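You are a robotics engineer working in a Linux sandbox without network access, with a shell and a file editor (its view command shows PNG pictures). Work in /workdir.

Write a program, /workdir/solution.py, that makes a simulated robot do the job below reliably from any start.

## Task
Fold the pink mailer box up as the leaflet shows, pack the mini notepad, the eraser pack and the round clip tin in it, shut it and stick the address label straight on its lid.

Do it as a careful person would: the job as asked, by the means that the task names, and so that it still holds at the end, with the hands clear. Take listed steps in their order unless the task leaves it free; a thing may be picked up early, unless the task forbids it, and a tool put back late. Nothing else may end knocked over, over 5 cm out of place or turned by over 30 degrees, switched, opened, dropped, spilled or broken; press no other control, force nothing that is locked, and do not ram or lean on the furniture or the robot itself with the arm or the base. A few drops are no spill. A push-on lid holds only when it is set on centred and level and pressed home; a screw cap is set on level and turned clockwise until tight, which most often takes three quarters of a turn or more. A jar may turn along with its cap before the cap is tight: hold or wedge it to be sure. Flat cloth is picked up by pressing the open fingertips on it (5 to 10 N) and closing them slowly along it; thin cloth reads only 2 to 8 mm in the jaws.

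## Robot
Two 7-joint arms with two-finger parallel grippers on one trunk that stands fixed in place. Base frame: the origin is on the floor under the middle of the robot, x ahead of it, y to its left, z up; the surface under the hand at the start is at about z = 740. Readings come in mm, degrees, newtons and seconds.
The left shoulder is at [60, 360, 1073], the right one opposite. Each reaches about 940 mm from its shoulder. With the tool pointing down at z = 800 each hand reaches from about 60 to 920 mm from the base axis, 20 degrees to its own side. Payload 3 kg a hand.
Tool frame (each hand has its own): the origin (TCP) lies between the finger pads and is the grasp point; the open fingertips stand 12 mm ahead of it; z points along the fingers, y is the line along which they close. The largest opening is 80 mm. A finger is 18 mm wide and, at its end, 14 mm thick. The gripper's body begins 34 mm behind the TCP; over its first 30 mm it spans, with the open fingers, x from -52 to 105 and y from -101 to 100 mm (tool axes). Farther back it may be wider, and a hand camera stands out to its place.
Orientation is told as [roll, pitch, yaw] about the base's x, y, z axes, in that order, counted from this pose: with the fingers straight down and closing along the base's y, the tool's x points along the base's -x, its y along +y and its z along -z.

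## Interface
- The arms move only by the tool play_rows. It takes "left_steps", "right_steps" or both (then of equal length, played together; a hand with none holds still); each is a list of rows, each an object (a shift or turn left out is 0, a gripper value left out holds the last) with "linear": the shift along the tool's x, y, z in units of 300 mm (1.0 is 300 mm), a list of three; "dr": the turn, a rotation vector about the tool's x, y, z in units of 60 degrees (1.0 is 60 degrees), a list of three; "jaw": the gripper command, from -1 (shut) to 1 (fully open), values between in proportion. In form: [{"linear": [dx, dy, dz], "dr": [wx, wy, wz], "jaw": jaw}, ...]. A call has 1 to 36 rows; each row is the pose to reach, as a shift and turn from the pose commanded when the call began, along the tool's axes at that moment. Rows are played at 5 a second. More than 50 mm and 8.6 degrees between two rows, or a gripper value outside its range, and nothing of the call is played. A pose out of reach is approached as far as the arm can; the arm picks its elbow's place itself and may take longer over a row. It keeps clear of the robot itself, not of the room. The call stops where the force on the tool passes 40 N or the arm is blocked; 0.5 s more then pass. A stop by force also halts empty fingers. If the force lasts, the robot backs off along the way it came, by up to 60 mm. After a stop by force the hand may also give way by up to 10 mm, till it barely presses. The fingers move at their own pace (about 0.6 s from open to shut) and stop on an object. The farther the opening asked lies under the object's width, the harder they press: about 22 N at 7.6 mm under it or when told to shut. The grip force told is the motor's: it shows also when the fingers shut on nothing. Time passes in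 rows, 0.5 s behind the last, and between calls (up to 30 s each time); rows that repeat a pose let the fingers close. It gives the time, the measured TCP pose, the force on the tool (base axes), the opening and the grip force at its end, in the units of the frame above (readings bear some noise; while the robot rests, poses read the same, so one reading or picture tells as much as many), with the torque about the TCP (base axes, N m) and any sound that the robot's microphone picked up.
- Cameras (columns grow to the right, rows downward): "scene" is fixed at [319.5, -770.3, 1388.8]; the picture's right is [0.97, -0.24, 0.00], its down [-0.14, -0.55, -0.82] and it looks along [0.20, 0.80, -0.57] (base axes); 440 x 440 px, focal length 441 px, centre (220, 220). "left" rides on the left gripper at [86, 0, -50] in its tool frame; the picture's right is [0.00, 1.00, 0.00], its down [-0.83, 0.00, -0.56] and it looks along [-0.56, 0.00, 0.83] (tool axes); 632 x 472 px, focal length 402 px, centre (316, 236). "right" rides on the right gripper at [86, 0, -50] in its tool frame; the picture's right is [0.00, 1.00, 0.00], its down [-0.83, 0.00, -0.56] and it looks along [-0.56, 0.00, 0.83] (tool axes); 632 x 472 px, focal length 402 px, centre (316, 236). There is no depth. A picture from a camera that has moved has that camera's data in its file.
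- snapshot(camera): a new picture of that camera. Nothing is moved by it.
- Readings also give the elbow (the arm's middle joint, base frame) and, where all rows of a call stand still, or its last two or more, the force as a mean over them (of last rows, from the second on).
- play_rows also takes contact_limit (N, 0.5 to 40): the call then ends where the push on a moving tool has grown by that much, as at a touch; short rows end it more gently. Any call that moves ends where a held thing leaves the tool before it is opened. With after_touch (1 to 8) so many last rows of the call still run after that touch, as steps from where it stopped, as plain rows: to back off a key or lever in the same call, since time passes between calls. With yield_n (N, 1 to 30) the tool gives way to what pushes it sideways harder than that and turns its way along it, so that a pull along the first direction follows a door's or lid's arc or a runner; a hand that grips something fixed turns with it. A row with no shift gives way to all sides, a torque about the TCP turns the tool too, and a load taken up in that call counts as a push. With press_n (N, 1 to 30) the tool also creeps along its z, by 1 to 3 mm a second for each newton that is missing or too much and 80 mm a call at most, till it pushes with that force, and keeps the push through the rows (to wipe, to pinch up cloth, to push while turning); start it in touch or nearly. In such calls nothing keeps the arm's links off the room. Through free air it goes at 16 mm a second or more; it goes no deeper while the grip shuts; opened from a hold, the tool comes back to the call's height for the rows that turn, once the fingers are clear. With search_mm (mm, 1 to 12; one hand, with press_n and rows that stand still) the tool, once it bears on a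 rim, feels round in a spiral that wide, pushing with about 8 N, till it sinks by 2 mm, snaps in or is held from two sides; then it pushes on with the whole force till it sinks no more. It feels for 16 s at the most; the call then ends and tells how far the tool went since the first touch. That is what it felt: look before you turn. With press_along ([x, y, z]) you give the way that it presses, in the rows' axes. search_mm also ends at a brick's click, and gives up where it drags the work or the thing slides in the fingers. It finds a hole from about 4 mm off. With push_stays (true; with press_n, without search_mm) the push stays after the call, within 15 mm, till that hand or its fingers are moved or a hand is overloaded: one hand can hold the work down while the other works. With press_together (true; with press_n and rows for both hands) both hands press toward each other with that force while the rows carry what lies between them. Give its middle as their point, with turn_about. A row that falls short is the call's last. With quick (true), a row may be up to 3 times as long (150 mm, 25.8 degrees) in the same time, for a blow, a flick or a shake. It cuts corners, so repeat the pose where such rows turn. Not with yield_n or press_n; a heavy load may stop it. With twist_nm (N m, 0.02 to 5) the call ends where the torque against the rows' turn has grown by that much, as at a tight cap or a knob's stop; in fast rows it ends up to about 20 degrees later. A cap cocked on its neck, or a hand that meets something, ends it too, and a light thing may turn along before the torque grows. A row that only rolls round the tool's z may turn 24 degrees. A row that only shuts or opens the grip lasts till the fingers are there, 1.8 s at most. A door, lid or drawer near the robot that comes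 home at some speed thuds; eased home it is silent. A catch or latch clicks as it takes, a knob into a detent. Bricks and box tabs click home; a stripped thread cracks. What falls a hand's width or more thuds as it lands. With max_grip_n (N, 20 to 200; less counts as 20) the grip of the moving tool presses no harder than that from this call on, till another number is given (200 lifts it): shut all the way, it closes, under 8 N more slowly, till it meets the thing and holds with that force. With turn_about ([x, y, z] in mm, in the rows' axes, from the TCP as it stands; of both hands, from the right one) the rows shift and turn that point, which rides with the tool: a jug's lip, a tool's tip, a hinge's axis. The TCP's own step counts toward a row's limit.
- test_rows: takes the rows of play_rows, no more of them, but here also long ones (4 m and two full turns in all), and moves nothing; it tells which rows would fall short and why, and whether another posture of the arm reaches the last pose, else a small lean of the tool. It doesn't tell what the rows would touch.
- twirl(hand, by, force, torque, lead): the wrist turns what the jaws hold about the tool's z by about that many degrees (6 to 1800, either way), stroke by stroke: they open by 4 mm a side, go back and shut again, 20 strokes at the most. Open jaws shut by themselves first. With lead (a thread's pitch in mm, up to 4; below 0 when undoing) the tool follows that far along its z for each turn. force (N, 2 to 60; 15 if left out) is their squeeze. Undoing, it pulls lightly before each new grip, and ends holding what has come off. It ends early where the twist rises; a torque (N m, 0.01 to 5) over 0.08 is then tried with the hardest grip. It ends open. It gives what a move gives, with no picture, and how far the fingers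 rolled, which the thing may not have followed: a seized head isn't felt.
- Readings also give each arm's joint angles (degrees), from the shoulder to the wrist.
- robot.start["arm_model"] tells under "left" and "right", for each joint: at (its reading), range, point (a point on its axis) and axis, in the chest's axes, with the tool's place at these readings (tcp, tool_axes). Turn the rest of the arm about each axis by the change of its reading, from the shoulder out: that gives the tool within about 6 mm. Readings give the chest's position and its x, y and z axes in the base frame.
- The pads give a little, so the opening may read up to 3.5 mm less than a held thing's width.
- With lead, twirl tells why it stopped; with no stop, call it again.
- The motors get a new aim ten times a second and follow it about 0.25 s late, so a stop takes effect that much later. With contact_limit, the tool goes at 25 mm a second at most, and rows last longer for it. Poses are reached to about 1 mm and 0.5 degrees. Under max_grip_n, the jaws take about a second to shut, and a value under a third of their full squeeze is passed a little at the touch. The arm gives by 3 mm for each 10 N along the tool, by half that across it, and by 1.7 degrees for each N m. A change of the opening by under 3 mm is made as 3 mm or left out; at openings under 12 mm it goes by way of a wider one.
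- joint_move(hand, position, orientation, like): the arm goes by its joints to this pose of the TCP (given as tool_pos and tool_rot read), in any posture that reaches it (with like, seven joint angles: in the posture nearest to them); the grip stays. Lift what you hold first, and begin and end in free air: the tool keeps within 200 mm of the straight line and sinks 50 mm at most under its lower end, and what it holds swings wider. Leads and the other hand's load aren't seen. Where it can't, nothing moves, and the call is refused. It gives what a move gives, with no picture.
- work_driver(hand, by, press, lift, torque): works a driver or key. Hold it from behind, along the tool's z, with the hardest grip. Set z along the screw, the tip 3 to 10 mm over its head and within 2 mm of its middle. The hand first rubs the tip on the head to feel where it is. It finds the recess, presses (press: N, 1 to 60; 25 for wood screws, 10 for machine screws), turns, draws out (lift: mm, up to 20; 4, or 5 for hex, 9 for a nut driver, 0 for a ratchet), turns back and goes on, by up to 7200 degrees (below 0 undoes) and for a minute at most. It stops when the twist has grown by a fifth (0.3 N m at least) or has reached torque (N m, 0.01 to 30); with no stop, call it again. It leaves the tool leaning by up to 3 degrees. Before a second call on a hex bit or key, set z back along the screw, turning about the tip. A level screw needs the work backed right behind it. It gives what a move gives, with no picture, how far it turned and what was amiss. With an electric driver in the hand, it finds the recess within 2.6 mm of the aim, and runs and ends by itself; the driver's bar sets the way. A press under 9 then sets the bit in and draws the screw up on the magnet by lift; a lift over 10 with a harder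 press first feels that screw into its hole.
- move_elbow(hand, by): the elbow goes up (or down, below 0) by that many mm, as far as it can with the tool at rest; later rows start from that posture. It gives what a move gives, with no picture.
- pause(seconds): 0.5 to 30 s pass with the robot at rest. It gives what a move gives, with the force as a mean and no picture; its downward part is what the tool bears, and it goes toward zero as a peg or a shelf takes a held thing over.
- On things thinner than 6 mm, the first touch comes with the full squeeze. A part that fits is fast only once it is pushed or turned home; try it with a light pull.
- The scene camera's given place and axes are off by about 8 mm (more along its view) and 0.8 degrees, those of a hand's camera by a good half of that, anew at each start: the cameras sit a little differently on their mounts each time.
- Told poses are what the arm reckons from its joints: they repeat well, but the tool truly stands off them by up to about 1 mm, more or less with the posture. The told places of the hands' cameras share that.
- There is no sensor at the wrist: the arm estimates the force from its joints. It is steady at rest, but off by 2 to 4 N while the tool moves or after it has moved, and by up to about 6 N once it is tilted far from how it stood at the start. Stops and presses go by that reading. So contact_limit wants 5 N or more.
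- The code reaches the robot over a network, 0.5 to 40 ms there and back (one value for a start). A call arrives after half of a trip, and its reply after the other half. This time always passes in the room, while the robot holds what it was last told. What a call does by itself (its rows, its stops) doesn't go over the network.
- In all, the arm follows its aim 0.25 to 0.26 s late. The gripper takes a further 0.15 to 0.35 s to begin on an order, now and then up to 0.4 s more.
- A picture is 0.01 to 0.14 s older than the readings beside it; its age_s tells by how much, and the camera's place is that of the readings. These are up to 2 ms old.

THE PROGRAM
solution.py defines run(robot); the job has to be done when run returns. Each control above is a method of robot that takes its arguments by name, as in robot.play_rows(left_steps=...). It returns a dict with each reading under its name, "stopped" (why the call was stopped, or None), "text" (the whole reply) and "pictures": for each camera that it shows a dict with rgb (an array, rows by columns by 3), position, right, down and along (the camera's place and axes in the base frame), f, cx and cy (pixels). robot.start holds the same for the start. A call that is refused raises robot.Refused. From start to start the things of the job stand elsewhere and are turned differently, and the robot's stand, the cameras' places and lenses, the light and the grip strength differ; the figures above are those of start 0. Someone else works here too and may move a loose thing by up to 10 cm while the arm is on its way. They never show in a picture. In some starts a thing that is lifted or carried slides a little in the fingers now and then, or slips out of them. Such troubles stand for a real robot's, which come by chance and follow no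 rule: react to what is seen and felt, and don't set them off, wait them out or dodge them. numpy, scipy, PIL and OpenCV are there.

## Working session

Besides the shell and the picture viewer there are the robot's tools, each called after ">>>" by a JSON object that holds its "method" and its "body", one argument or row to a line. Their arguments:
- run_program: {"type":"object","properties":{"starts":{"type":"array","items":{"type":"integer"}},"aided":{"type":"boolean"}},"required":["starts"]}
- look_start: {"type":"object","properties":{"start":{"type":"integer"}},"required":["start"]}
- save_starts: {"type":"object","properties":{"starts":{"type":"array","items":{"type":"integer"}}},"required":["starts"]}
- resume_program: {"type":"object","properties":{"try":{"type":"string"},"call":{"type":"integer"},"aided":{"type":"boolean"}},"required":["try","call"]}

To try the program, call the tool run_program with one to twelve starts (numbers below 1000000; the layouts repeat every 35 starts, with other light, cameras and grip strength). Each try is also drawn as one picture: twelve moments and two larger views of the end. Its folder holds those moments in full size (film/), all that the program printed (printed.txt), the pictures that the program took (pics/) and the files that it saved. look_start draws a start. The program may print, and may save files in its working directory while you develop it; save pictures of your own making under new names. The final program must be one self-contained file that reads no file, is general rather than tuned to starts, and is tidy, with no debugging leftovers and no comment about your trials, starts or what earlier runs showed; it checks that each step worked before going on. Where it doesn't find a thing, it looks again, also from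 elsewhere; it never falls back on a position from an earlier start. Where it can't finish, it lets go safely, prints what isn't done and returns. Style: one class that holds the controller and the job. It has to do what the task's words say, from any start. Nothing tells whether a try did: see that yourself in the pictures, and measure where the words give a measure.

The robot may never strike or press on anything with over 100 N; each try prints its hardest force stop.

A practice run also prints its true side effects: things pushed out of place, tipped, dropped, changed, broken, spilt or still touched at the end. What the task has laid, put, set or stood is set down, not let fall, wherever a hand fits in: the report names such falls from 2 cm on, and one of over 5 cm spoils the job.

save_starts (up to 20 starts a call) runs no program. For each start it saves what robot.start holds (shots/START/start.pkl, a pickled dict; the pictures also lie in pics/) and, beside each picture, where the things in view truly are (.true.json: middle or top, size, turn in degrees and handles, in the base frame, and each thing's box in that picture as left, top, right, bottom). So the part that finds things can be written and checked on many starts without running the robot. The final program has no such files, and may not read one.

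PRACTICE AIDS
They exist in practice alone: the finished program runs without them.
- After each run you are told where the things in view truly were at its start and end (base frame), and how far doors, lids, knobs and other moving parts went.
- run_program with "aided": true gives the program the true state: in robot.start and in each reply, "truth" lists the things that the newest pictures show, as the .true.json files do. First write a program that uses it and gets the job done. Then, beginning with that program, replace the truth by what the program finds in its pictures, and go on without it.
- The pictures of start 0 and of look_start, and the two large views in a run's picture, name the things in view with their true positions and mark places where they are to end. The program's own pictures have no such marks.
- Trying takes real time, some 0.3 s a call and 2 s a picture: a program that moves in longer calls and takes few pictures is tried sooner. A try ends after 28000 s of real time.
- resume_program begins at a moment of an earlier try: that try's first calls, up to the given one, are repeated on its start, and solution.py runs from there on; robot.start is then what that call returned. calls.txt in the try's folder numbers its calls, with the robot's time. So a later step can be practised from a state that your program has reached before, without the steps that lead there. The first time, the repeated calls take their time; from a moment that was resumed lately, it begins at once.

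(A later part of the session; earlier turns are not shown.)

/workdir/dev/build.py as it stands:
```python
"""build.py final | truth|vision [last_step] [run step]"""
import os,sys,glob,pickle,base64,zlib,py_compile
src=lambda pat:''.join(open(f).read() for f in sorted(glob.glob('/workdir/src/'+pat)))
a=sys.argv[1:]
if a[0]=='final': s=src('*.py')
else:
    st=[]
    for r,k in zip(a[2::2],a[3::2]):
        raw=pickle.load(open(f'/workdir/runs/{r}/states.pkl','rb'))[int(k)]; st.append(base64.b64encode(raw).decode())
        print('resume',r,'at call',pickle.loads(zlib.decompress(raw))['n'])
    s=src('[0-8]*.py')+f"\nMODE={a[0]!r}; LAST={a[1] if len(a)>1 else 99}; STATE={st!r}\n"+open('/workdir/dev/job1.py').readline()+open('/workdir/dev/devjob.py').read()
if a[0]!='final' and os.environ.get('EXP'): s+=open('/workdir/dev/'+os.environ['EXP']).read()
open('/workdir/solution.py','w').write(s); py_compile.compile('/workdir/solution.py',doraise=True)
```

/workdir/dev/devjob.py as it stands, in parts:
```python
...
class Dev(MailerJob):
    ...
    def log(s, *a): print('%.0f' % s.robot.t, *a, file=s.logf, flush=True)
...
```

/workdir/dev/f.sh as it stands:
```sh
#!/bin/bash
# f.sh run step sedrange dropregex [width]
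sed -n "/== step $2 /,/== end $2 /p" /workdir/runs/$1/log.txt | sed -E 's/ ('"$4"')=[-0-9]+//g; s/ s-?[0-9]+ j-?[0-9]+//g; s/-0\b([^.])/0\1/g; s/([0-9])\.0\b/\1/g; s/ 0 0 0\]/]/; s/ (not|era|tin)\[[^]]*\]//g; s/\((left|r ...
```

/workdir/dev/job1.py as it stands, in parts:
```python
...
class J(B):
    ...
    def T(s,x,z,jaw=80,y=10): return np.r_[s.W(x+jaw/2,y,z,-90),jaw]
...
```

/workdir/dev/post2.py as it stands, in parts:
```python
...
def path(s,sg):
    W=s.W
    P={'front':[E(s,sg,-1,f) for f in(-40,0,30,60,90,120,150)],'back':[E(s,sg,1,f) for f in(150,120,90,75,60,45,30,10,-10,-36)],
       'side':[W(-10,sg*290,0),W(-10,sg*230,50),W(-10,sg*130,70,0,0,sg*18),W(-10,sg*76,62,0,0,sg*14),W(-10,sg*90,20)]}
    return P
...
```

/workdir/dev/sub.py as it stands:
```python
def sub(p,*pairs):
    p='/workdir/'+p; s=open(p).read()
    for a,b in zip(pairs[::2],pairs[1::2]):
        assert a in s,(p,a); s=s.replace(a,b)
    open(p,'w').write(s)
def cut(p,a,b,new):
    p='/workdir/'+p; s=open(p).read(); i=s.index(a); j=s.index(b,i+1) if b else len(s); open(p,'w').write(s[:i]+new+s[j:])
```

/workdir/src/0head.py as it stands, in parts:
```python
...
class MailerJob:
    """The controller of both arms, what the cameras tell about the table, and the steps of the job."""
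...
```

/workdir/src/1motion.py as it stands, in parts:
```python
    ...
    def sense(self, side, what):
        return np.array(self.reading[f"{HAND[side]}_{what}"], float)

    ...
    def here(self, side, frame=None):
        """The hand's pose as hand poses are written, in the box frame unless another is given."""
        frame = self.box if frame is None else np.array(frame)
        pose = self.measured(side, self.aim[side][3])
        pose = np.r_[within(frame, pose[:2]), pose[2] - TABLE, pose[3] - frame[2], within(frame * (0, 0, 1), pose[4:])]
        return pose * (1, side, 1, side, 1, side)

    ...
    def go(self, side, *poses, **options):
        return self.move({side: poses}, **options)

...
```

```bash
cd /workdir && cat src/1motion.py src/5work.py src/9run.py
```

```text
    # ------------------------------------------------------------------ moving the arms

    def sense(self, side, what):
        return np.array(self.reading[f"{HAND[side]}_{what}"], float)

    def measured(self, side, near):
        """The hand's pose in the base frame, as the arm reports it."""
        axes = Rotation.from_euler("xyz", self.sense(side, "tool_rot"), degrees=True).as_matrix() @ FINGERS_DOWN
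        return np.r_[self.sense(side, "tool_pos") + 12 * axes[:, 2], attitude(axes, near)]

    def here(self, side, frame=None):
        """The hand's pose as hand poses are written, in the box frame unless another is given."""
        frame = self.box if frame is None else np.array(frame)
        pose = self.measured(side, self.aim[side][3])
        pose = np.r_[within(frame, pose[:2]), pose[2] - TABLE, pose[3] - frame[2], within(frame * (0, 0, 1), pose[4:])]
        return pose * (1, side, 1, side, 1, side)

    @staticmethod
    def in_base(side, pose, frame):
        x, y, z, yaw, lean_x, lean_y, opening = np.r_[pose, (0, 0, 0, np.nan)[len(pose) - 3:]]
        return np.r_[place(frame, (x, side * y)), TABLE + z, frame[2] + side * yaw,
                     place((0, 0, frame[2]), (lean_x, side * lean_y)), opening]

    def go(self, side, *poses, **options):
        return self.move({side: poses}, **options)

    def move(self, paths, frame=None, jaw=None, push=None, **options):
        """Takes each hand through its poses. push: the way in which a call with press_n presses."""
        frame = self.box if frame is None else frame
        paths = {side: np.array([self.in_base(side, pose, frame) for pose in poses]) for side, poses in paths.items()}
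        for side, path in paths.items():
            if jaw is not None:
                path[:, 6] = jaw
            if push is not None:
                direction = rz(frame[2]) @ np.multiply(push, (1, side, 1))
                options["press_along"] = (direction @ tool_axes(*self.aim[side][3:])).tolist()
        return self.follow(paths, **options)

    def interpolate(self, side, path, step, swing):
        """The poses that lead through those of a path in steps of at most step mm and swing degrees."""
        poses = []
        for start, end in zip([self.aim[side], *path], path):
            start = np.r_[start[:6], end[6]]
            angle = abs(end[3] - start[3]) + np.linalg.norm(end[4:6] - start[4:6])
            count = max((np.linalg.norm(end[:3] - start[:3]) + 0.21 * angle) / step, angle / swing, 1)
            poses += list(np.linspace(start, end, int(np.ceil(count)) + 1)[1:])
        return poses

    def can_reach(self, side, poses, frame):
        poses = self.interpolate(side, [self.in_base(side, pose, frame) for pose in poses], 60, 15)
        reply = self.robot.test_rows(**{HAND[side] + "_steps": [self.row(side, pose) for pose in poses]})
        return shortfall(reply["text"]) < 3

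    def follow(self, paths, step=40.0, swing=7.0, hold=0, carrying=False, **options):
        """Plays poses of the base frame and returns what the robot told."""
        if self.holder in paths:
            self.holder = None
        rows = {side: self.interpolate(side, path, step, swing) for side, path in paths.items()}
        count = max(map(len, rows.values())) + hold
        rows = {side: part + part[-1:] * (count - len(part)) for side, part in rows.items()}
        told = ""
        for first in range(0, count, 36):
            last = min(first + 36, count) - 1
            self.reading = self.robot.play_rows(**options, **{
                HAND[side] + "_steps": [self.row(side, pose) for pose in rows[side][first:last + 1]] for side in rows})
            text, stopped = self.reading["text"], self.reading["stopped"] or ""
            told += text
            self.clicks += text.count("click")
            ended = re.search(r"row (\d+)", stopped) or re.search(r"out of reach.*?row (\d+)", text)
            last = min(first + int(ended.group(1)) - 1, last) if ended else last
            for side in rows:
                end = rows[side][last][:6]
                now = self.measured(side, (self.aim[side][3] + end[3]) / 2)
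                astray = np.linalg.norm((now - end)[:3]) > 2 and np.linalg.norm(self.sense(side, "wrist_force")) < 5
                lost = stopped or ended or "press_n" in options
                self.aim[side] = now if lost or astray or end[2] > TABLE + 135 else end
            if "as much as was asked" in stopped:
                break
            let_go = "held thing left" in stopped and not carrying
            if stopped and not let_go or shortfall(text) > 8:
                raise Stuck(stopped or "a pose is out of reach")
            if let_go or ended and last + 1 < count:
                rest = {side: rows[side][min(last + 1, count - 1):] for side in rows}
                return told + self.follow(rest, step, swing, 0, carrying, **options)
        return told

    def row(self, side, pose):
        start, end = tool_axes(*self.aim[side][3:]), tool_axes(*pose[3:6])
        shift = pose[:3] - self.aim[side][:3] - 12 * (end - start)[:, 2]
        row = {"linear": (shift @ start / 300).tolist(),
               "dr": (Rotation.from_matrix(start.T @ end).as_rotvec(degrees=True) / 60).tolist()}
        return row if np.isnan(pose[6]) else {**row, "jaw": float(np.clip(pose[6] / 40 - 1, -1, 1))}

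    def rise(self, side, height):
        pose = self.here(side)
        offset = self.in_base(side, pose, self.box)[:2] - SHOULDER * (1, side)
        spot = SHOULDER * (1, side) + offset * np.clip(1, *np.divide((335, 740), np.linalg.norm(offset)))
        if pose[2] < height - 5:
            self.go(side, (*within(self.box, spot) * (1, side), height, *pose[3:]))

    def park(self, side):
        """Takes a raised hand out to its own side, where it leaves room for the other arm."""
        self.go(side, (560, max(330, side * self.box[1] + 290), 275, -45, 0, 0), frame=BASE, hold=1)

    def hold_down(self, side, pose, force=25):
        """Comes down on the box at a pose and leaves the hand pressing there."""
        self.go(side, (*pose[:2], pose[2] + 10, *pose[3:]), step=25)
        self.go(side, pose, step=5)
        self.go(side, pose, hold=6, press_n=force, push_stays=True, push=(0, 0, -1))
        self.holder = side

    def let_go(self, *shifts):
        """Lifts the holding hand off the box by these shifts, and then clear of it."""
        side, self.holder = self.holder, None
        if side:
            pose = self.here(side)
            self.go(side, *[pose + np.r_[shift, 0, 0, 0] for shift in shifts or [(-3, 0, 100)]])

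    def arm_shape(self, side, joints):
        """TCP, tool axes and swivel (the elbow's angle inward from straight up) at these joint angles."""
        model = self.arm_model[HAND[side]]
        matrix, shift, points = np.eye(3), np.zeros(3), []
        for zero, point, axis, angle in zip(model["at"], np.array(model["point"]), np.array(model["axis"]), joints):
            points.append(matrix @ point + shift)
            matrix = matrix @ rotation(axis * (angle - zero))
            shift = points[-1] - matrix @ point
        line, elbow = points[5] - points[1], points[3] - points[1]
        inward = np.cross(line, (0, 0, 1))
        up = np.cross(inward, line) / np.linalg.norm(line)
        swivel = np.degrees(np.arctan2(side * elbow @ inward, elbow @ up))
        return matrix @ model["tcp"] + shift, matrix @ np.array(model["tool_axes"]).T, swivel

    def swivel(self, side):
        return self.arm_shape(side, self.sense(side, "joint angles"))[2]

    def set_swivel(self, side, swivel=ELBOW_UP):
        """Swings the elbow round to this angle. It is taken over the top only far out, where the joints allow that."""
        start, twist = self.swivel(side), abs(self.sense(side, "joint angles")[2])
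        if abs(start - swivel) < 12 and (swivel or twist < 15):
            return
        if start * np.sign(swivel) > 20 or not swivel and twist < 50:
            self.go(side, LOOK, frame=self.outlook(), hold=1)
        else:
            self.rise(side, 230)
            self.go(side, (660, max(400, side * self.box[1] + 330), 230), frame=BASE, hold=1)
        joints = self.sense(side, "joint angles")
        tcp, axes, start = self.arm_shape(side, joints)
        pose = {"position": self.sense(side, "tool_pos").tolist(), "orientation": self.sense(side, "tool_rot").tolist()}

        def misfit(joints, angle):
            now = self.arm_shape(side, joints)
            return np.r_[(now[0] - tcp) / 5, Rotation.from_matrix(now[1] @ axes.T).as_rotvec(degrees=True),
                         now[2] - angle if angle else joints[2]]

        for angle in np.linspace(start, swivel, int(abs(swivel - start) / 25) + 2)[1:]:
            for _ in range(10):
                error = misfit(joints, angle)
                slopes = np.array([misfit(joints + step, angle) - error for step in np.eye(7) * 0.01]).T * 100
                change = np.linalg.solve(slopes.T @ slopes + 1e-3 * np.eye(7), -slopes.T @ error)
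                joints = joints + change * min(1, 20 / max(abs(change).max(), 1e-6))
            if joints[1] < 0 and abs(joints[0]) > 100:
                joints[:3] = wrap(joints[:3] * (1, -1, 1) + (180, 0, 180))
            try:
                self.reading = self.robot.joint_move(hand=HAND[side], like=joints.tolist(), **pose)
            except self.robot.Refused:
                break
        self.aim[side] = self.measured(side, 0)
        self.go(side, LOOK, frame=self.outlook())

    def elbows_up(self):
        for side in sorted(HAND, key=self.swivel, reverse=True):
            if side != self.holder:
                self.set_swivel(side)

    def outlook(self):
        """The frame in which the hands take up their places for looking at the box."""
        x, y = self.box[:2] if abs(self.box[2]) < 35 else place(self.box, (60, 0))
        return max(x, 450), np.clip(y, -60, 60), np.clip(self.box[2], -15, 15) * (abs(self.box[2]) < 35)


    # ------------------------------------------------------------------ looking and checking

    def survey(self):
        """Finds the blank, the three things, the label and the free part of the table."""
        views = []
        for shift in (0, -90, 90):
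            for pose in SURVEY:
                self.move({side: [np.add(pose, np.eye(len(pose))[1] * shift * side)] for side in HAND},
                          frame=BASE, step=45, swing=8, hold=1)
                views += [self.snap(side) for side in HAND]
            self.box = np.array([560.0, -30.0, 0.0])
            self.search_box(views, np.arange(-260, 261, 20), np.arange(0, 360, 10))
            self.search_box(views, np.arange(-18, 19, 6), np.arange(-9, 10, 3))
            found = self.fit_box(views, {}, calibrate=True) > 0.7
            self.things = {name: self.find_thing(name, views) for name in THINGS}
            self.label = self.find_label(views)
            if found and all(pose is not None for pose in [self.label, *self.things.values()]):
                self.map_table(views)
                return
        raise Unfinished("not everything for the job is to be seen")

    def fit(self, views, moved=None):
        """Brings the box's model up to date, and returns the share of its outline that the views bear out.

        moved: for creases that have been worked on, the most that they can be bent."""
        moved = moved or {}
        loose = {name: 4 for name, angle in self.folds.items() if angle or self.folds.get(PANELS[name][0]) or name in moved}
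        start, results = (self.box, dict(self.folds)), []
        for reach in (0, 40, 140):
            self.box = start[0]
            self.folds.update(start[1])
            if reach:
                self.search_box(views, np.linspace(-reach, reach, 15), np.linspace(-reach, reach, 15) * 0.35)
                self.search_box(views, np.arange(-12, 13, 4), np.arange(-6, 7, 2))
            for step in (6.0, 3.0):
                for name, most in moved.items():
                    angles = np.arange(most, -30 if "ear" in name else -6, -step)
                    self.scan_crease(views, name, angles[abs(angles - self.folds[name]) < (200 if step > 3 else 40)])
                share = self.fit_box(views, loose)
            results.append((share, self.box, dict(self.folds)))
            if share > (0.7 if reach else 0.85):
                break
        share, self.box, folds = max(results, key=lambda result: result[0])
        self.folds.update(folds)
        return share

    def measure(self, expected=None):
        """Looks at the box with the free hands, from other places too if need be.

        expected: for creases that have been worked on, their likely and their largest angle."""
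        expected = expected or {}
        self.folds.update({name: float(angle) for name, (angle, _) in expected.items()})
        start, self.views = (self.box, dict(self.folds)), []
        for shift, enough in (((0, 0, 0), 0.72), ((30, 40, 70), 0.62), ((-70, 80, 70), 0.5)):
            sides = [side for side in HAND if side != self.holder]
            self.move({side: [np.add(LOOK, (*shift, 0, 0, 0, 0))] for side in sides}, frame=self.outlook(), hold=1)
            self.views += [self.snap(side) for side in sides]
            if self.fit(self.views, {name: most for name, (_, most) in expected.items()}) > enough:
                return
            self.box = start[0]
            self.folds.update(start[1])
        raise Unfinished("the box is not to be seen in the shape that it should have")

    def track_things(self):
        """Notes where the latest pictures show the loose things, as someone may have moved them."""
        for name, pose in self.things.items():
            found = self.find_thing(name, self.views)
            if found is not None and 10 < np.linalg.norm((found - pose)[:2]) < 130:
                self.things[name] = found

    def is_packed(self, name):
        floor = place(self.box, np.mgrid[-50:51:4, -82:83:4].reshape(2, -1).T)
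        seen = self.votes(self.views, [name], np.insert(floor, 2, TABLE + 19, 1)) > 0.5
        return 16 * seen.sum() > 0.2 * np.prod(THINGS[name])

    def is_labelled(self):
        lid = place(self.box, np.mgrid[-54:55:2, -82:83:2].reshape(2, -1).T)
        paper = self.votes(self.views, ["grey"], np.insert(lid, 2, TABLE + 71, 1)) > 0.5
        return 4 * paper.sum() > 0.6 * 64 * 80

    def back_off(self):
        """Opens the fingers where they are and takes both hands up and away, whichever can go first."""
        self.holder = None
        for side in HAND:
            self.aim[side] = self.measured(side, self.aim[side][3])
        waiting = list(HAND)
        for side in 2 * waiting:
            if side in waiting:
                try:
                    self.go(side, self.here(side), jaw=min(self.sense(side, "width") + 20, 80), hold=3)
                    self.rise(side, 275)
                    self.park(side)
                    waiting.remove(side)
                except (Stuck, self.robot.Refused):
                    pass

    def achieve(self, what, action, done, stage=None):
        """Does a step, and does it again while it has not worked."""
        for _ in range(4):
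            try:
                if stage and stage != self.stage:
                    self.go_to_stage(stage)
                    self.stage = stage
                action()
            except (Stuck, self.robot.Refused) as trouble:
                print(f"{what}: {trouble}")
                self.back_off()
                self.measure()
                if "reach" in str(trouble):
                    self.awkward.setdefault(stage, []).append(self.box)
                    self.stage = None
            if done():
                return
        raise Unfinished(what)

    def steps(self):
        """The job's steps in their order: what, how, the check, and the stage whose place the box must be at."""
        folds = self.folds
        yield "raise the front wall", self.fold_front_wall, lambda: folds["front"] > 12, "front wall"
        yield "fold the front wall", self.fold_front_wall, lambda: folds["front"] > 50, "front wall"
        yield "raise the lid", self.raise_lid, lambda: folds["back"] > 8, "back wall"
        yield "fold the back wall", self.fold_back_wall, lambda: folds["back"] > 78, "back wall"
        yield "crease the front wall", self.crease_front_wall, lambda: folds["front"] > 78, "front crease"
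        for side in (RIGHT, LEFT):
            name = HAND[side]
            for end in EAR_PATHS:
                yield (f"fold the {name} {end} ear", lambda: self.fold_ear(side, end),
                       lambda: folds[f"{name} {end} ear"] > 60, f"{name} side")
            self.clicks = 0
            yield f"fold the {name} wall", lambda: self.fold_side_wall(side), lambda: self.clicks, f"{name} side"
        yield "make room for packing", self.elbows_up, lambda: True, "closing"
        for name in PACKING:
            yield f"pack the {name}", lambda: self.pack(name), lambda: self.is_packed(name), None
        yield "fold the lid's flaps", self.fold_lid_flaps, lambda: min(folds["left wing"], folds["right wing"], folds["tuck"]) > 55, None
        yield "shut the lid", self.shut_lid, lambda: folds["lid"] > 80, None
        yield "stick the label on", self.stick_label, self.is_labelled, None

    def work(self):
        try:
            self.survey()
            for step in self.steps():
                self.achieve(*step)
        except (Unfinished, Stuck, self.robot.Refused) as trouble:
            self.back_off()
            print(f"Not done: {trouble}")


def run(robot):
    MailerJob(robot).work()
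```

```bash
cd /workdir && cat > dev/e3.py <<'E'
def press_ridge_home(s,side,o):
    if s.clicks: return MailerJob.press_ridge_home(s,side,o)
    s.go(side,(-10,89.8,31,0,0,0,13),hold=5)
    for z in (24,20):
        s.go(side,(-10,89.8,z),step=2,hold=2)
    s.go(side,(-10,89.8,20,0,0,0,0),step=2,hold=6)
    if not s.clicks: s.go(side,(-10,89.8,17),step=2,hold=3)
    s.go(side,(-10,89.8,31),step=3)
Dev.press_ridge_home=press_ridge_home
E
python - <<'E'
import sys; sys.path.insert(0,'dev')
from sub import sub
sub('src/5work.py','''                    self.go(side, self.here(side), jaw=min(self.sense(side, "width") + 20, 80), hold=3)
''','''                    width = self.sense(side, "width")
                    self.go(side, self.here(side), jaw=80 if 3 < width < 30 else min(width + 20, 80), hold=3)
''')
E
EXP=e3.py python dev/build.py vision 0 085_start3 11; cat dev/latch.py
```

```text
resume 085_start3 at call 327
import re,sys,numpy as np
for run,step in [a.split(':') for a in sys.argv[1:]]:
    L=open(f'runs/{run}/log.txt').read().split(f'== step {step} ')[1].split('== end')[0].split('\n')
    h='r' if step=='8' else 'l'
    out=[];last=None
    for l in L:
        if not re.search('press_ridge_home|latch',l):
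            if out: break
            continue
        m=re.search(h+r'\[(\S+) (\S+) (\S+) .*?\] F\[(\S+) (\S+) (\S+)\] w([\d.]+)(?: g(\d+))?',l)
        g=lambda k:int((re.search(' '+h+k+r'=(-?\d+)',l) or [0,0])[1])
        w,r,i=g('w'),g('r'),g('iw')
        rad=np.radians
        y=93.2+69.1*np.cos(rad(w))+6.8*np.cos(rad(w+r))+69.9*np.cos(rad(w+r+i)); z=1.5+69.1*np.sin(rad(w))+6.8*np.sin(rad(w+r))+69.9*np.sin(rad(w+r+i))
        s='w%s g%s F%.0f %s%d/%d y%+.1f%s'%(m[7],m[8],float(m[6]),'' if w==90 else '%d/'%w,r,i,y-86.4,' CLICK' if 'click' in l else '')
        if s!=last: out.append(s)
        last=s
    print(run,step,' | '.join(out))
```

>>> {"method": "resume_program", "body": {
  "try": "085_start3",
  "call": 327,
  "aided": true
}}

```text
start 3: the program ran to its end; ended at 1127 s after 224 calls; force stops 1, the hardest at 40 N; side effects: none; picture: runs/087_start3/film.png
truly, at the start (base frame, mm): pink mailer box middle [527.0, -134.0, 741.0], turned -106.0 degrees; mini notepad middle [455.0, 222.0, 748.0], turned -132.0 degrees; pink mailer box inside top [530.0, -135.0, 743.0], turned -106.0 degrees; eraser pack middle [646.0, 189.0, 748.0], turned -21.0 degrees; round clip tin middle [415.0, 117.0, 748.0], turned 98.0 degrees; address label middle [465.0, -511.0, 815.0], turned -55.0 degrees; pink mailer box right back ear middle [581.0, -269.0, 741.0], turned to 0.0 degrees (shut 90.0, open 0.0); pink mailer box right outer wall middle [491.0, -257.0, 741.0], turned to -0.0 degrees (shut 90.0, open 0.0); pink mailer box right wall top middle [481.0, -293.0, 741.0], turned to 0.0 degrees (shut 90.0, open 0.0); pink mailer box right inner wall middle [470.0, -329.0, 741.0], turned to 0.0 degrees (shut 90.0, open 0.0);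 pink mailer box back wall middle [614.0, -159.0, 741.0], turned to -0.0 degrees (shut 90.0, open 0.0); pink mailer box right front ear middle [409.0, -219.0, 741.0], turned to -0.0 degrees (shut 90.0, open 0.0); pink mailer box right lid wing middle [670.0, -287.0, 741.0], turned to 0.0 degrees (shut 90.0, open 0.0); pink mailer box front wall middle [439.0, -108.0, 741.0], turned to 0.0 degrees (shut 90.0, open 0.0); pink mailer box lid middle [700.0, -184.0, 741.0], turned to -0.0 degrees (shut 90.0, open 0.0); pink mailer box left inner wall middle [583.0, 62.0, 741.0], turned to 0.0 degrees (shut 90.0, open 0.0)
truly, at the end (base frame, mm): pink mailer box middle [538.0, 6.0, 741.0], turned -85.0 degrees; pink mailer box inside top [542.0, 6.0, 743.0], turned -85.0 degrees; eraser pack middle [630.0, 239.0, 748.0], turned -20.0 degrees; round clip tin middle [742.0, 250.0, 748.0], turned 98.0 degrees; address label middle [465.0, -511.0, 815.0], turned -55.0 degrees; pink mailer box left lid wing middle [583.0, 117.0, 865.0], turned to -0.2 degrees (shut 90.0, open 0.0); pink mailer box right lid wing middle [601.0, -97.0, 865.0], turned to 0.1 degrees (shut 90.0, open 0.0); pink mailer box left wall top middle [527.0, 141.0, 799.0], turned to 41.0 degrees (shut 90.0, open 0.0); label feeder middle [500.0, -486.0, 777.0], turned -55.0 degrees; pink mailer box left inner wall middle [530.0, 108.0, 810.0], turned to 75.3 degrees (shut 90.0, open 0.0); pink mailer box right wall top middle [545.0, -84.0, 811.0], turned to 88.0 degrees (shut 90.0, open 0.0); pink mailer box tuck flap middle [588.0, 10.0, 951.0], turned to 0.6 degrees (shut 90.0, open 0.0); pink mailer box left outer wall middle [529.0, 120.0, 769.0], turned to 51.7 degrees (shut 90.0, open 0.0);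 pink mailer box left back ear middle [562.0, 99.0, 775.0], turned to 86.4 degrees (shut 90.0, open 0.0); pink mailer box right outer wall middle [546.0, -88.0, 776.0], turned to 89.6 degrees (shut 90.0, open 0.0); pink mailer box left front ear middle [500.0, 93.0, 774.0], turned to 88.5 degrees (shut 90.0, open 0.0)
truly, parts that move: pink mailer box right back ear turns from 90 (shut) to 0 (open) degrees: 0 at the start, 0 to 90.1 on the way, 89.5 at the end; pink mailer box right outer wall turns from 90 (shut) to 0 (open) degrees: -0 at the start, -0 to 90.4 on the way, 89.6 at the end; pink mailer box right wall top turns from 90 (shut) to 0 (open) degrees: 0 at the start, 0 to 89.3 on the way, 88 at the end; pink mailer box right inner wall turns from 90 (shut) to 0 (open) degrees: 0 at the start, 0 to 91.4 on the way, 91.4 at the end; pink mailer box back wall turns from 90 (shut) to 0 (open) degrees: -0 at the start, -0 to 90.5 on the way, 89.6 at the end; pink mailer box right front ear turns from 90 (shut) to 0 (open) degrees: -0 at the start, -0 to 90 on the way, 89.5 at the end; pink mailer box right lid wing turns from 90 (shut) to 0 (open) degrees: 0 at the start, 0 to 0.2 on the way, 0.1 at the end; pink mailer box front wall turns from 90 (shut) to 0 (open) degrees: 0 at the start, 0 to 91.1 on the way, 90.4 at the end
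  ! fold_side_wall 1256 row 4 (left hand): the held thing left the tool
  ! press_ridge_home 1640 row 1 (left hand): the force on the tool passed its limit at 40 N (the readings are from after the stop)
fold the left wall: stopped in row 1 (left hand): the force on the tool passed its limit at 40 N (the readings are from after the stop); the commanded pose is now the measured one
  step 11 fold the left wall tries 4
Not done: fold the left wall
end t=1127 step 11
```

```bash
cd /workdir && dev/f.sh 087_start3 11 '18,200p' 'f|b|l|lbe|lfe|rbe|rfe|rw|rr|riw' 150 | grep -v -E 'set_swivel|hold_down|hold_ridge|park' | head -70
```

```text
fold_side_wall:1247 l[-10.4 76 61 0 0 14] F[0 -1 3] w48.3 g0 lw=90 lr=10 liw=95 box[542 -45 2]
let_go:344 r[-22 214 117 0 0 0.4] F[0 0 2] w79.5 g0 lw=90 lr=10 liw=96 box[542 -45 2]
fold_side_wall:1254 l[-10.5 74 31 0 -0.3 0] F[1 -1 3] w44.4 g1 lw=89 lr=9 liw=131 box[542 -46 2]
fold_side_wall:1255 l[-10.5 81 31 0 0 -0.3] F[2 0 5] w28.1 g4 lw=90 lr=13 liw=139 box[542 -46 2]
fold_side_wall:1256 l[-10.3 87 31] F[1 -1 0] w18.5 g2 lw=90 lr=37 liw=129 box[542 -45 2]
fold_side_wall:1256 l[-10.3 87 31] F[1 -1 0] w18.5 g2 lw=90 lr=37 liw=129 box[542 -45 2] row 4  held thing left the tool
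fold_side_wall:1257 l[-10.8 90 31] F[1 -1 1] w8.8 g27 lw=90 lr=56 liw=123 box[542 -47 2]t1
press_ridge_home:1637 l[-10.9 90 32] F[0 -1 1] w13.7 g4 lw=90 lr=47 liw=125 box[541 -45 2]
press_ridge_home:1639 l[-10.1 90 29] F[-3 0 12] w13.7 g4 lw=90 lr=49 liw=124 box[542 -45 2]
press_ridge_home:1639 l[-9.6 90 29 0 -0.5 0] F[-3 0 21] w13.7 g4 lw=90 lr=52 liw=121 box[542 -45 2]
press_ridge_home:1640 l[-9.2 90 29 0 -0.5 0] F[-3 0 20] w8.7 g37 lw=90 lr=58 liw=122 box[543 -48 2]t1
press_ridge_home:1641 l[-9 89 28 0 -0.5 0] F[-7 0 28] w8.7 g38 lw=90 lr=58 liw=121 box[543 -48 2]t1
press_ridge_home:1642 l[-10.5 90 31] F[2 0 1] w8.7 g37 lw=90 lr=59 liw=121 box[541 -47 2]t1
press_ridge_home:1637 l[-10.4 90 31] F[2 0 1] w13.3 g2 lw=90 lr=50 liw=123 box[541 -45 2]
press_ridge_home:1639 l[-9.8 90 29] F[-3 2 12] w13.3 g2 lw=90 lr=52 liw=121 box[541 -45 2]
press_ridge_home:1639 l[-9.4 90 28 0 -0.5 0] F[-2 2 17] w13.7 g3 lw=90 lr=60 liw=114 box[541 -45 2]
press_ridge_home:1640 l[-8.9 89 28 0 -0.4 0] F[-5 -1 15] w9 g37 lw=90 lr=65 liw=115 box[542 -47 2]
press_ridge_home:1641 l[-8.7 89 28 0 -0.5 0] F[-2 0 22] w9 g37 lw=90 lr=65 liw=115 box[542 -48 2]
press_ridge_home:1642 l[-10.5 90 31 0 0 -0.3] F[1 -1 2] w8.8 g37 lw=90 lr=65 liw=115 box[540 -47 2]t1
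press_ridge_home:1637 l[-10.5 90 31] F[1 0 2] w13.2 g1 lw=90 lr=55 liw=119 box[540 -45 2]
press_ridge_home:1639 l[-10 90 29] F[-1 0 10] w13.3 g2 lw=90 lr=58 liw=116 box[541 -45 2]
press_ridge_home:1639 l[-9.4 90 28 -0.3 -0.5 0] F[0 0 18] w13.7 g3 lw=90 lr=67 liw=108 box[541 -45 2]
press_ridge_home:1640 l[-9.3 90 28 0 -0.3 0] F[0 2 16] w9 g37 lw=90 lr=69 liw=111 box[541 -47 2]
press_ridge_home:1641 l[-9.2 90 28 0 -0.3 0] F[-3 2 24] w9 g36 lw=90 lr=68 liw=112 box[541 -47 2]
press_ridge_home:1642 l[-10.4 90 31] F[0 0 1] w9 g37 lw=90 lr=68 liw=112 box[540 -47 2]
press_ridge_home:1637 l[-10.3 90 31] F[0 0 2] w13.2 g1 lw=90 lr=62 liw=112 box[540 -45 2]t1
press_ridge_home:1639 l[-9.8 89 28 0 -0.4 0] F[-3 1 11] w13.4 g2 lw=90 lr=62 liw=112 box[540 -45 2]
press_ridge_home:1639 l[-9.8 90 28 0 -0.5 -0.3] F[-3 2 17] w13.9 g3 lw=90 lr=70 liw=105 box[540 -46 2]
press_ridge_home:1640 l[-9.5 90 28 0 -0.4 0] F[-4 1 18] w9 g37 lw=90 lr=68 liw=112 box[541 -47 2]
press_ridge_home:1641 l[-9.4 90 28 0 -0.5 0] F[-5 1 25] w9 g37 lw=90 lr=68 liw=112 box[541 -47 2]
press_ridge_home:1642 l[-10.8 90 31 0 0 -0.4] F[0 0 2] w9 g37 lw=90 lr=68 liw=112 box[539 -47 2]t1
press_ridge_home:1637 l[-10.5 90 32] F[0 0 2] w13.2 g1 lw=90 lr=62 liw=112 box[539 -45 2]t1
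press_ridge_home:1639 l[-10 90 28] F[-2 2 11] w13.4 g2 lw=90 lr=64 liw=110 box[540 -45 2]
press_ridge_home:1639 l[-9.7 90 27 0 -0.5 0] F[-1 1 17] w13.6 g2 lw=90 lr=71 liw=104 box[540 -45 2]
press_ridge_home:1640 l[-8.9 90 28 0 -0.4 0] F[-2 -1 17] w9 g37 lw=90 lr=67 liw=113 box[541 -47 2]
press_ridge_home:1641 l[-8.9 89 28 0 -0.4 0] F[-3 -1 23] w9 g37 lw=90 lr=68 liw=112 box[541 -48 2]
press_ridge_home:1642 l[-10.9 90 31] F[0 -1 1] w9 g37 lw=90 lr=68 liw=112 box[539 -47 2]
press_ridge_home:1637 l[-11 90 31] F[0 0 1] w13.2 g1 lw=90 lr=59 liw=115 box[539 -45 2]
press_ridge_home:1639 l[-10.2 89 28 0 -0.4 0] F[-3 0 10] w13.6 g2 lw=90 lr=60 liw=114 box[539 -45 2]
press_ridge_home:1639 l[-10 90 28 0 -0.5 -0.3] F[-3 0 18] w14 g3 lw=90 lr=70 liw=105 box[539 -45 2]
press_ridge_home:1640 l[-9.7 90 28 0 -0.3 0] F[-2 1 16] w9 g37 lw=90 lr=69 liw=111 box[540 -47 2]
press_ridge_home:1641 l[-9.6 90 28 0 -0.3 0] F[-5 1 24] w9 g37 lw=90 lr=69 liw=111 box[540 -47 2]
press_ridge_home:1642 l[-10.6 90 31] F[-1 -1 0] w9 g37 lw=90 lr=69 liw=111 box[539 -46 2]t1
fold_side_wall:1263 l[-10.6 90 31] F[-1 -1 1] w24.2 g1 lw=89 lr=54 liw=106 box[538 -40 2]
fold_side_wall:1264 l[-10.6 84 32] F[0 0 1] w40.2 g0 lw=88 lr=50 liw=99 box[539 -44 2]
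fold_side_wall:1265 l[-20 200 171] F[2 0 1] w40.2 g0 lw=50 lr=40 liw=75 box[540 -28 3]
measure:1456 l[-25 184 275 -60 -5 8.8] F[1 1 1] w79.9 g0 r[-24 186 275 -60 -4.9 8.9] F[-1 0 0] w79.5 g0 lw=50 lr=40 liw=75 box[540 -28 3]
0.90 [540 -28 3.2] lw=50 lr=89 liw=24 | true lw=50 lr=40 liw=75 box[540 -28 3] | err [0 0.4 0]
fold_side_wall:1244 l[-10.2 129 101 0 0 28] F[2 0 2] w62 g0 lw=50 lr=40 liw=75 box[540 -28 3]
fold_side_wall:1245 l[-10 70 78 0 0 28] F[1 2 3] w62.2 g0 lw=88 lr=40 liw=76 box[540 -28 3]
fold_side_wall:1249 l[-10 77 39 0 0 17.2] F[2 0 4] w44.4 g1 lw=85 lr=45 liw=89 box[540 -28 3]
let_go:344 r[-21 216 117] F[0 -1 0] w79.5 g0 lw=85 lr=44 liw=90 box[540 -29 3]
fold_side_wall:1254 l[-9.7 75 30] F[0 0 1] w44.2 g0 lw=87 lr=46 liw=97 box[541 -30 3]
fold_side_wall:1255 l[-10 81 30] F[2 -1 1] w29.7 g0 lw=89 lr=51 liw=106 box[541 -31 3]
fold_side_wall:1256 l[-9.7 87 30] F[1 0 0] w17.9 g0 lw=90 lr=54 liw=114 box[541 -28 3]
fold_side_wall:1257 l[-9.7 90 31] F[0 -1 1] w8.7 g37 lw=90 lr=59 liw=121 box[541 -29 3]
press_ridge_home:1637 l[-9.7 90 30] F[0 -1 1] w13 g1 lw=90 lr=56 liw=118 box[541 -27 3]
press_ridge_home:1639 l[-9.1 90 28 0 -0.4 0] F[-3 0 13] w13.4 g3 lw=90 lr=64 liw=111 box[541 -27 3]
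press_ridge_home:1639 l[-9 90 27 0 -0.5 0] F[-2 0 19] w13.7 g4 lw=90 lr=71 liw=104 box[542 -27 3]
press_ridge_home:1640 l[-8.7 91 28 0 -0.4 0] F[-3 1 19] w9 g37 lw=90 lr=70 liw=110 box[543 -28 4]
press_ridge_home:1641 l[-8.6 91 27 0.3 -0.5 0] F[-4 2 27] w9 g37 lw=90 lr=70 liw=110 box[543 -28 4]
press_ridge_home:1642 l[-10 90 30 0 0 -0.4] F[0 0 1] w9 g37 lw=90 lr=70 liw=110 box[541 -28 3]t1
press_ridge_home:1637 l[-9.9 90 31] F[0 0 1] w13.3 g1 lw=90 lr=60 liw=114 box[541 -26 3]
press_ridge_home:1639 l[-8.7 90 27 0 -0.4 0] F[0 1 11] w12.7 g0 lw=90 lr=69 liw=107 box[541 -27 3]
press_ridge_home:1639 l[-8.5 90 27 0 -0.5 0] F[-3 1 20] w12.7 g0 lw=90 lr=70 liw=106 box[541 -27 3]
press_ridge_home:1640 l[-8.4 91 28 0 -0.3 0] F[-3 3 20] w9 g37 lw=90 lr=70 liw=111 box[542 -28 4]
press_ridge_home:1641 l[-8.3 91 28 0 -0.4 0] F[-6 4 27] w9 g36 lw=90 lr=70 liw=111 box[542 -28 4]
press_ridge_home:1642 l[-9.6 90 30] F[0 0 0] w9 g37 lw=90 lr=69 liw=111 box[541 -28 3]t1
press_ridge_home:1637 l[-9.7 90 30] F[0 0 0] w13.3 g2 lw=90 lr=60 liw=114 box[541 -27 3]
press_ridge_home:1639 l[-9 90 28] F[1 -1 10] w12.9 g0 lw=90 lr=69 liw=108 box[541 -28 3]
```

```bash
cd /workdir && ls runs | tail -32 | tr '\n' ' '; cat > dev/latch2.py <<'E'
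import re,sys,glob
for run in sorted(glob.glob('runs/0[789]*')+glob.glob('runs/1*')):
    if run<'runs/'+sys.argv[1] or run[5:8] in('086','087'): continue
    try: T=open(run+'/log.txt').read()
    except: continue
    for step,h in (('8','r'),('11','l')):
        if f'== step {step} ' not in T: continue
        L=[l for l in T.split(f'== step {step} ')[1].split('== end')[0].split('\n') if 'press_ridge_home' in l]
        out=[];cur=[]
        for l in L:
            m=re.search(h+r'\[(\S+) (\S+) (\S+) .*?\] F\[(\S+) (\S+) (\S+)\] w([\d.]+)(?: g(\d+))?',l)
            if not m: continue
            g=lambda k:int((re.search(' '+h+k+r'=(-?\d+)',l) or [0,0])[1])
            cur.append((float(m[7]),int(m[8]),float(m[6]),g('r'),'click' in l))
            if len(cur)>1 and cur[-1][2]<6 and max(c[2] for c in cur)>8:
                i=next(k for k,c in enumerate(cur) if c[2]>8); a=cur[max(i-1,0)]; b=cur[-2]
                ck=[c for c in cur if c[4]]
                if a[0]<12: out.append('w%.1f g%d>w%.1f g%d F%.0f r%d%s'%(a[0],a[1],b[0],b[1],b[2],b[3],' CLICK@%.0f'%ck[0][2] if ck else ''))
                cur=[]
        if out: print(run[5:],h,' | '.join(out))
E
python dev/latch2.py 078
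```

```text
075_start32 076_start0 076_start24 076_start32 077_start24 078_start0 078_start24 078_start32 079_start0 079_start13 079_start24 079_start25 079_start5 080_start24 081_start13 081_start2 081_start24 081_start5 081_start9 082_start13 083_start9 084_start13 085_start12 085_start14 085_start18 085_start20 085_start29 085_start3 085_start32 085_start4 086_start3 087_start3 Traceback (most recent call last):
  File "/workdir/dev/latch2.py", line 14, in <module>
    cur.append((float(m[7]),int(m[8]),float(m[6]),g('r'),'click' in l))
                            ~~~^^^^^^
TypeError: int() argument must be a string, a bytes-like object or a real number, not 'NoneType'
```

```bash
cd /workdir && sed -i 's/int(m\[8\])/int(m[8] or 0)/' dev/latch2.py && python dev/latch2.py 079
```

```text
079_start0 r w10.0 g0>w9.0 g0 F27 r81 CLICK@27
079_start0 l w10.0 g0>w10.0 g0 F26 r80 CLICK@24
079_start13 r w9.0 g0>w9.0 g0 F29 r68
079_start13 l w9.0 g0>w9.0 g0 F28 r74 | w9.0 g0>w9.0 g0 F30 r72 | w9.0 g0>w9.0 g0 F31 r72
079_start25 r w9.0 g0>w10.0 g0 F28 r81 CLICK@28
079_start25 l w9.0 g0>w9.0 g0 F28 r69 | w11.0 g0>w13.0 g0 F29 r70 | w9.0 g0>w9.0 g0 F29 r74 | w9.0 g0>w9.0 g0 F29 r74 | w9.0 g0>w10.0 g0 F28 r90 CLICK@16 | w11.0 g0>w12.0 g0 F25 r90
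082_start13 r w10.4 g7>w10.4 g7 F31 r82 CLICK@27
083_start9 r w10.6 g4>w10.9 g6 F27 r70 | w9.2 g4>w9.5 g6 F27 r81 CLICK@20
084_start13 r w9.9 g7>w9.9 g7 F30 r80 CLICK@23
084_start13 l w10.1 g4>w10.5 g6 F31 r69 | w9.1 g6>w9.5 g8 F29 r80 CLICK@26
085_start12 r w10.8 g6>w11.2 g7 F29 r70 | w9.4 g2>w10.1 g5 F25 r82 CLICK@19
085_start12 l w10.5 g6>w10.1 g5 F28 r83 CLICK@22
085_start18 r w9.5 g8>w9.9 g7 F25 r80 CLICK@25
085_start18 l w9.9 g6>w9.9 g6 F28 r82 CLICK@25
085_start20 r w10.8 g7>w11.0 g8 F28 r70 | w9.1 g5>w9.7 g6 F26 r81 CLICK@22
085_start20 l w10.8 g7>w10.8 g6 F31 r69 | w9.7 g3>w10.1 g5 F25 r81 CLICK@19
085_start29 r w11.8 g14>w11.3 g13 F30 r54 | w9.9 g4>w10.3 g6 F29 r66 | w9.0 g4>w9.0 g22 F28 r72 | w8.8 g23>w8.8 g24 F28 r61 | w9.0 g11>w9.0 g12 F30 r65 | w9.2 g4>w10.3 g3 F26 r77 | w9.2 g14>w9.4 g8 F24 r80 CLICK@24
085_start29 l w10.1 g8>w9.7 g4 F28 r84 CLICK@19
085_start3 r w9.7 g8>w9.9 g7 F28 r82 CLICK@25
085_start3 l w8.5 g37>w8.7 g37 F31 r59 | w8.8 g18>w9.0 g18 F28 r61 | w9.2 g8>w10.4 g6 F27 r69 | w9.0 g17>w9.0 g18 F29 r62 | w9.0 g16>w8.8 g37 F31 r62 | w9.0 g7>w9.2 g37 F28 r80 CLICK@24
```

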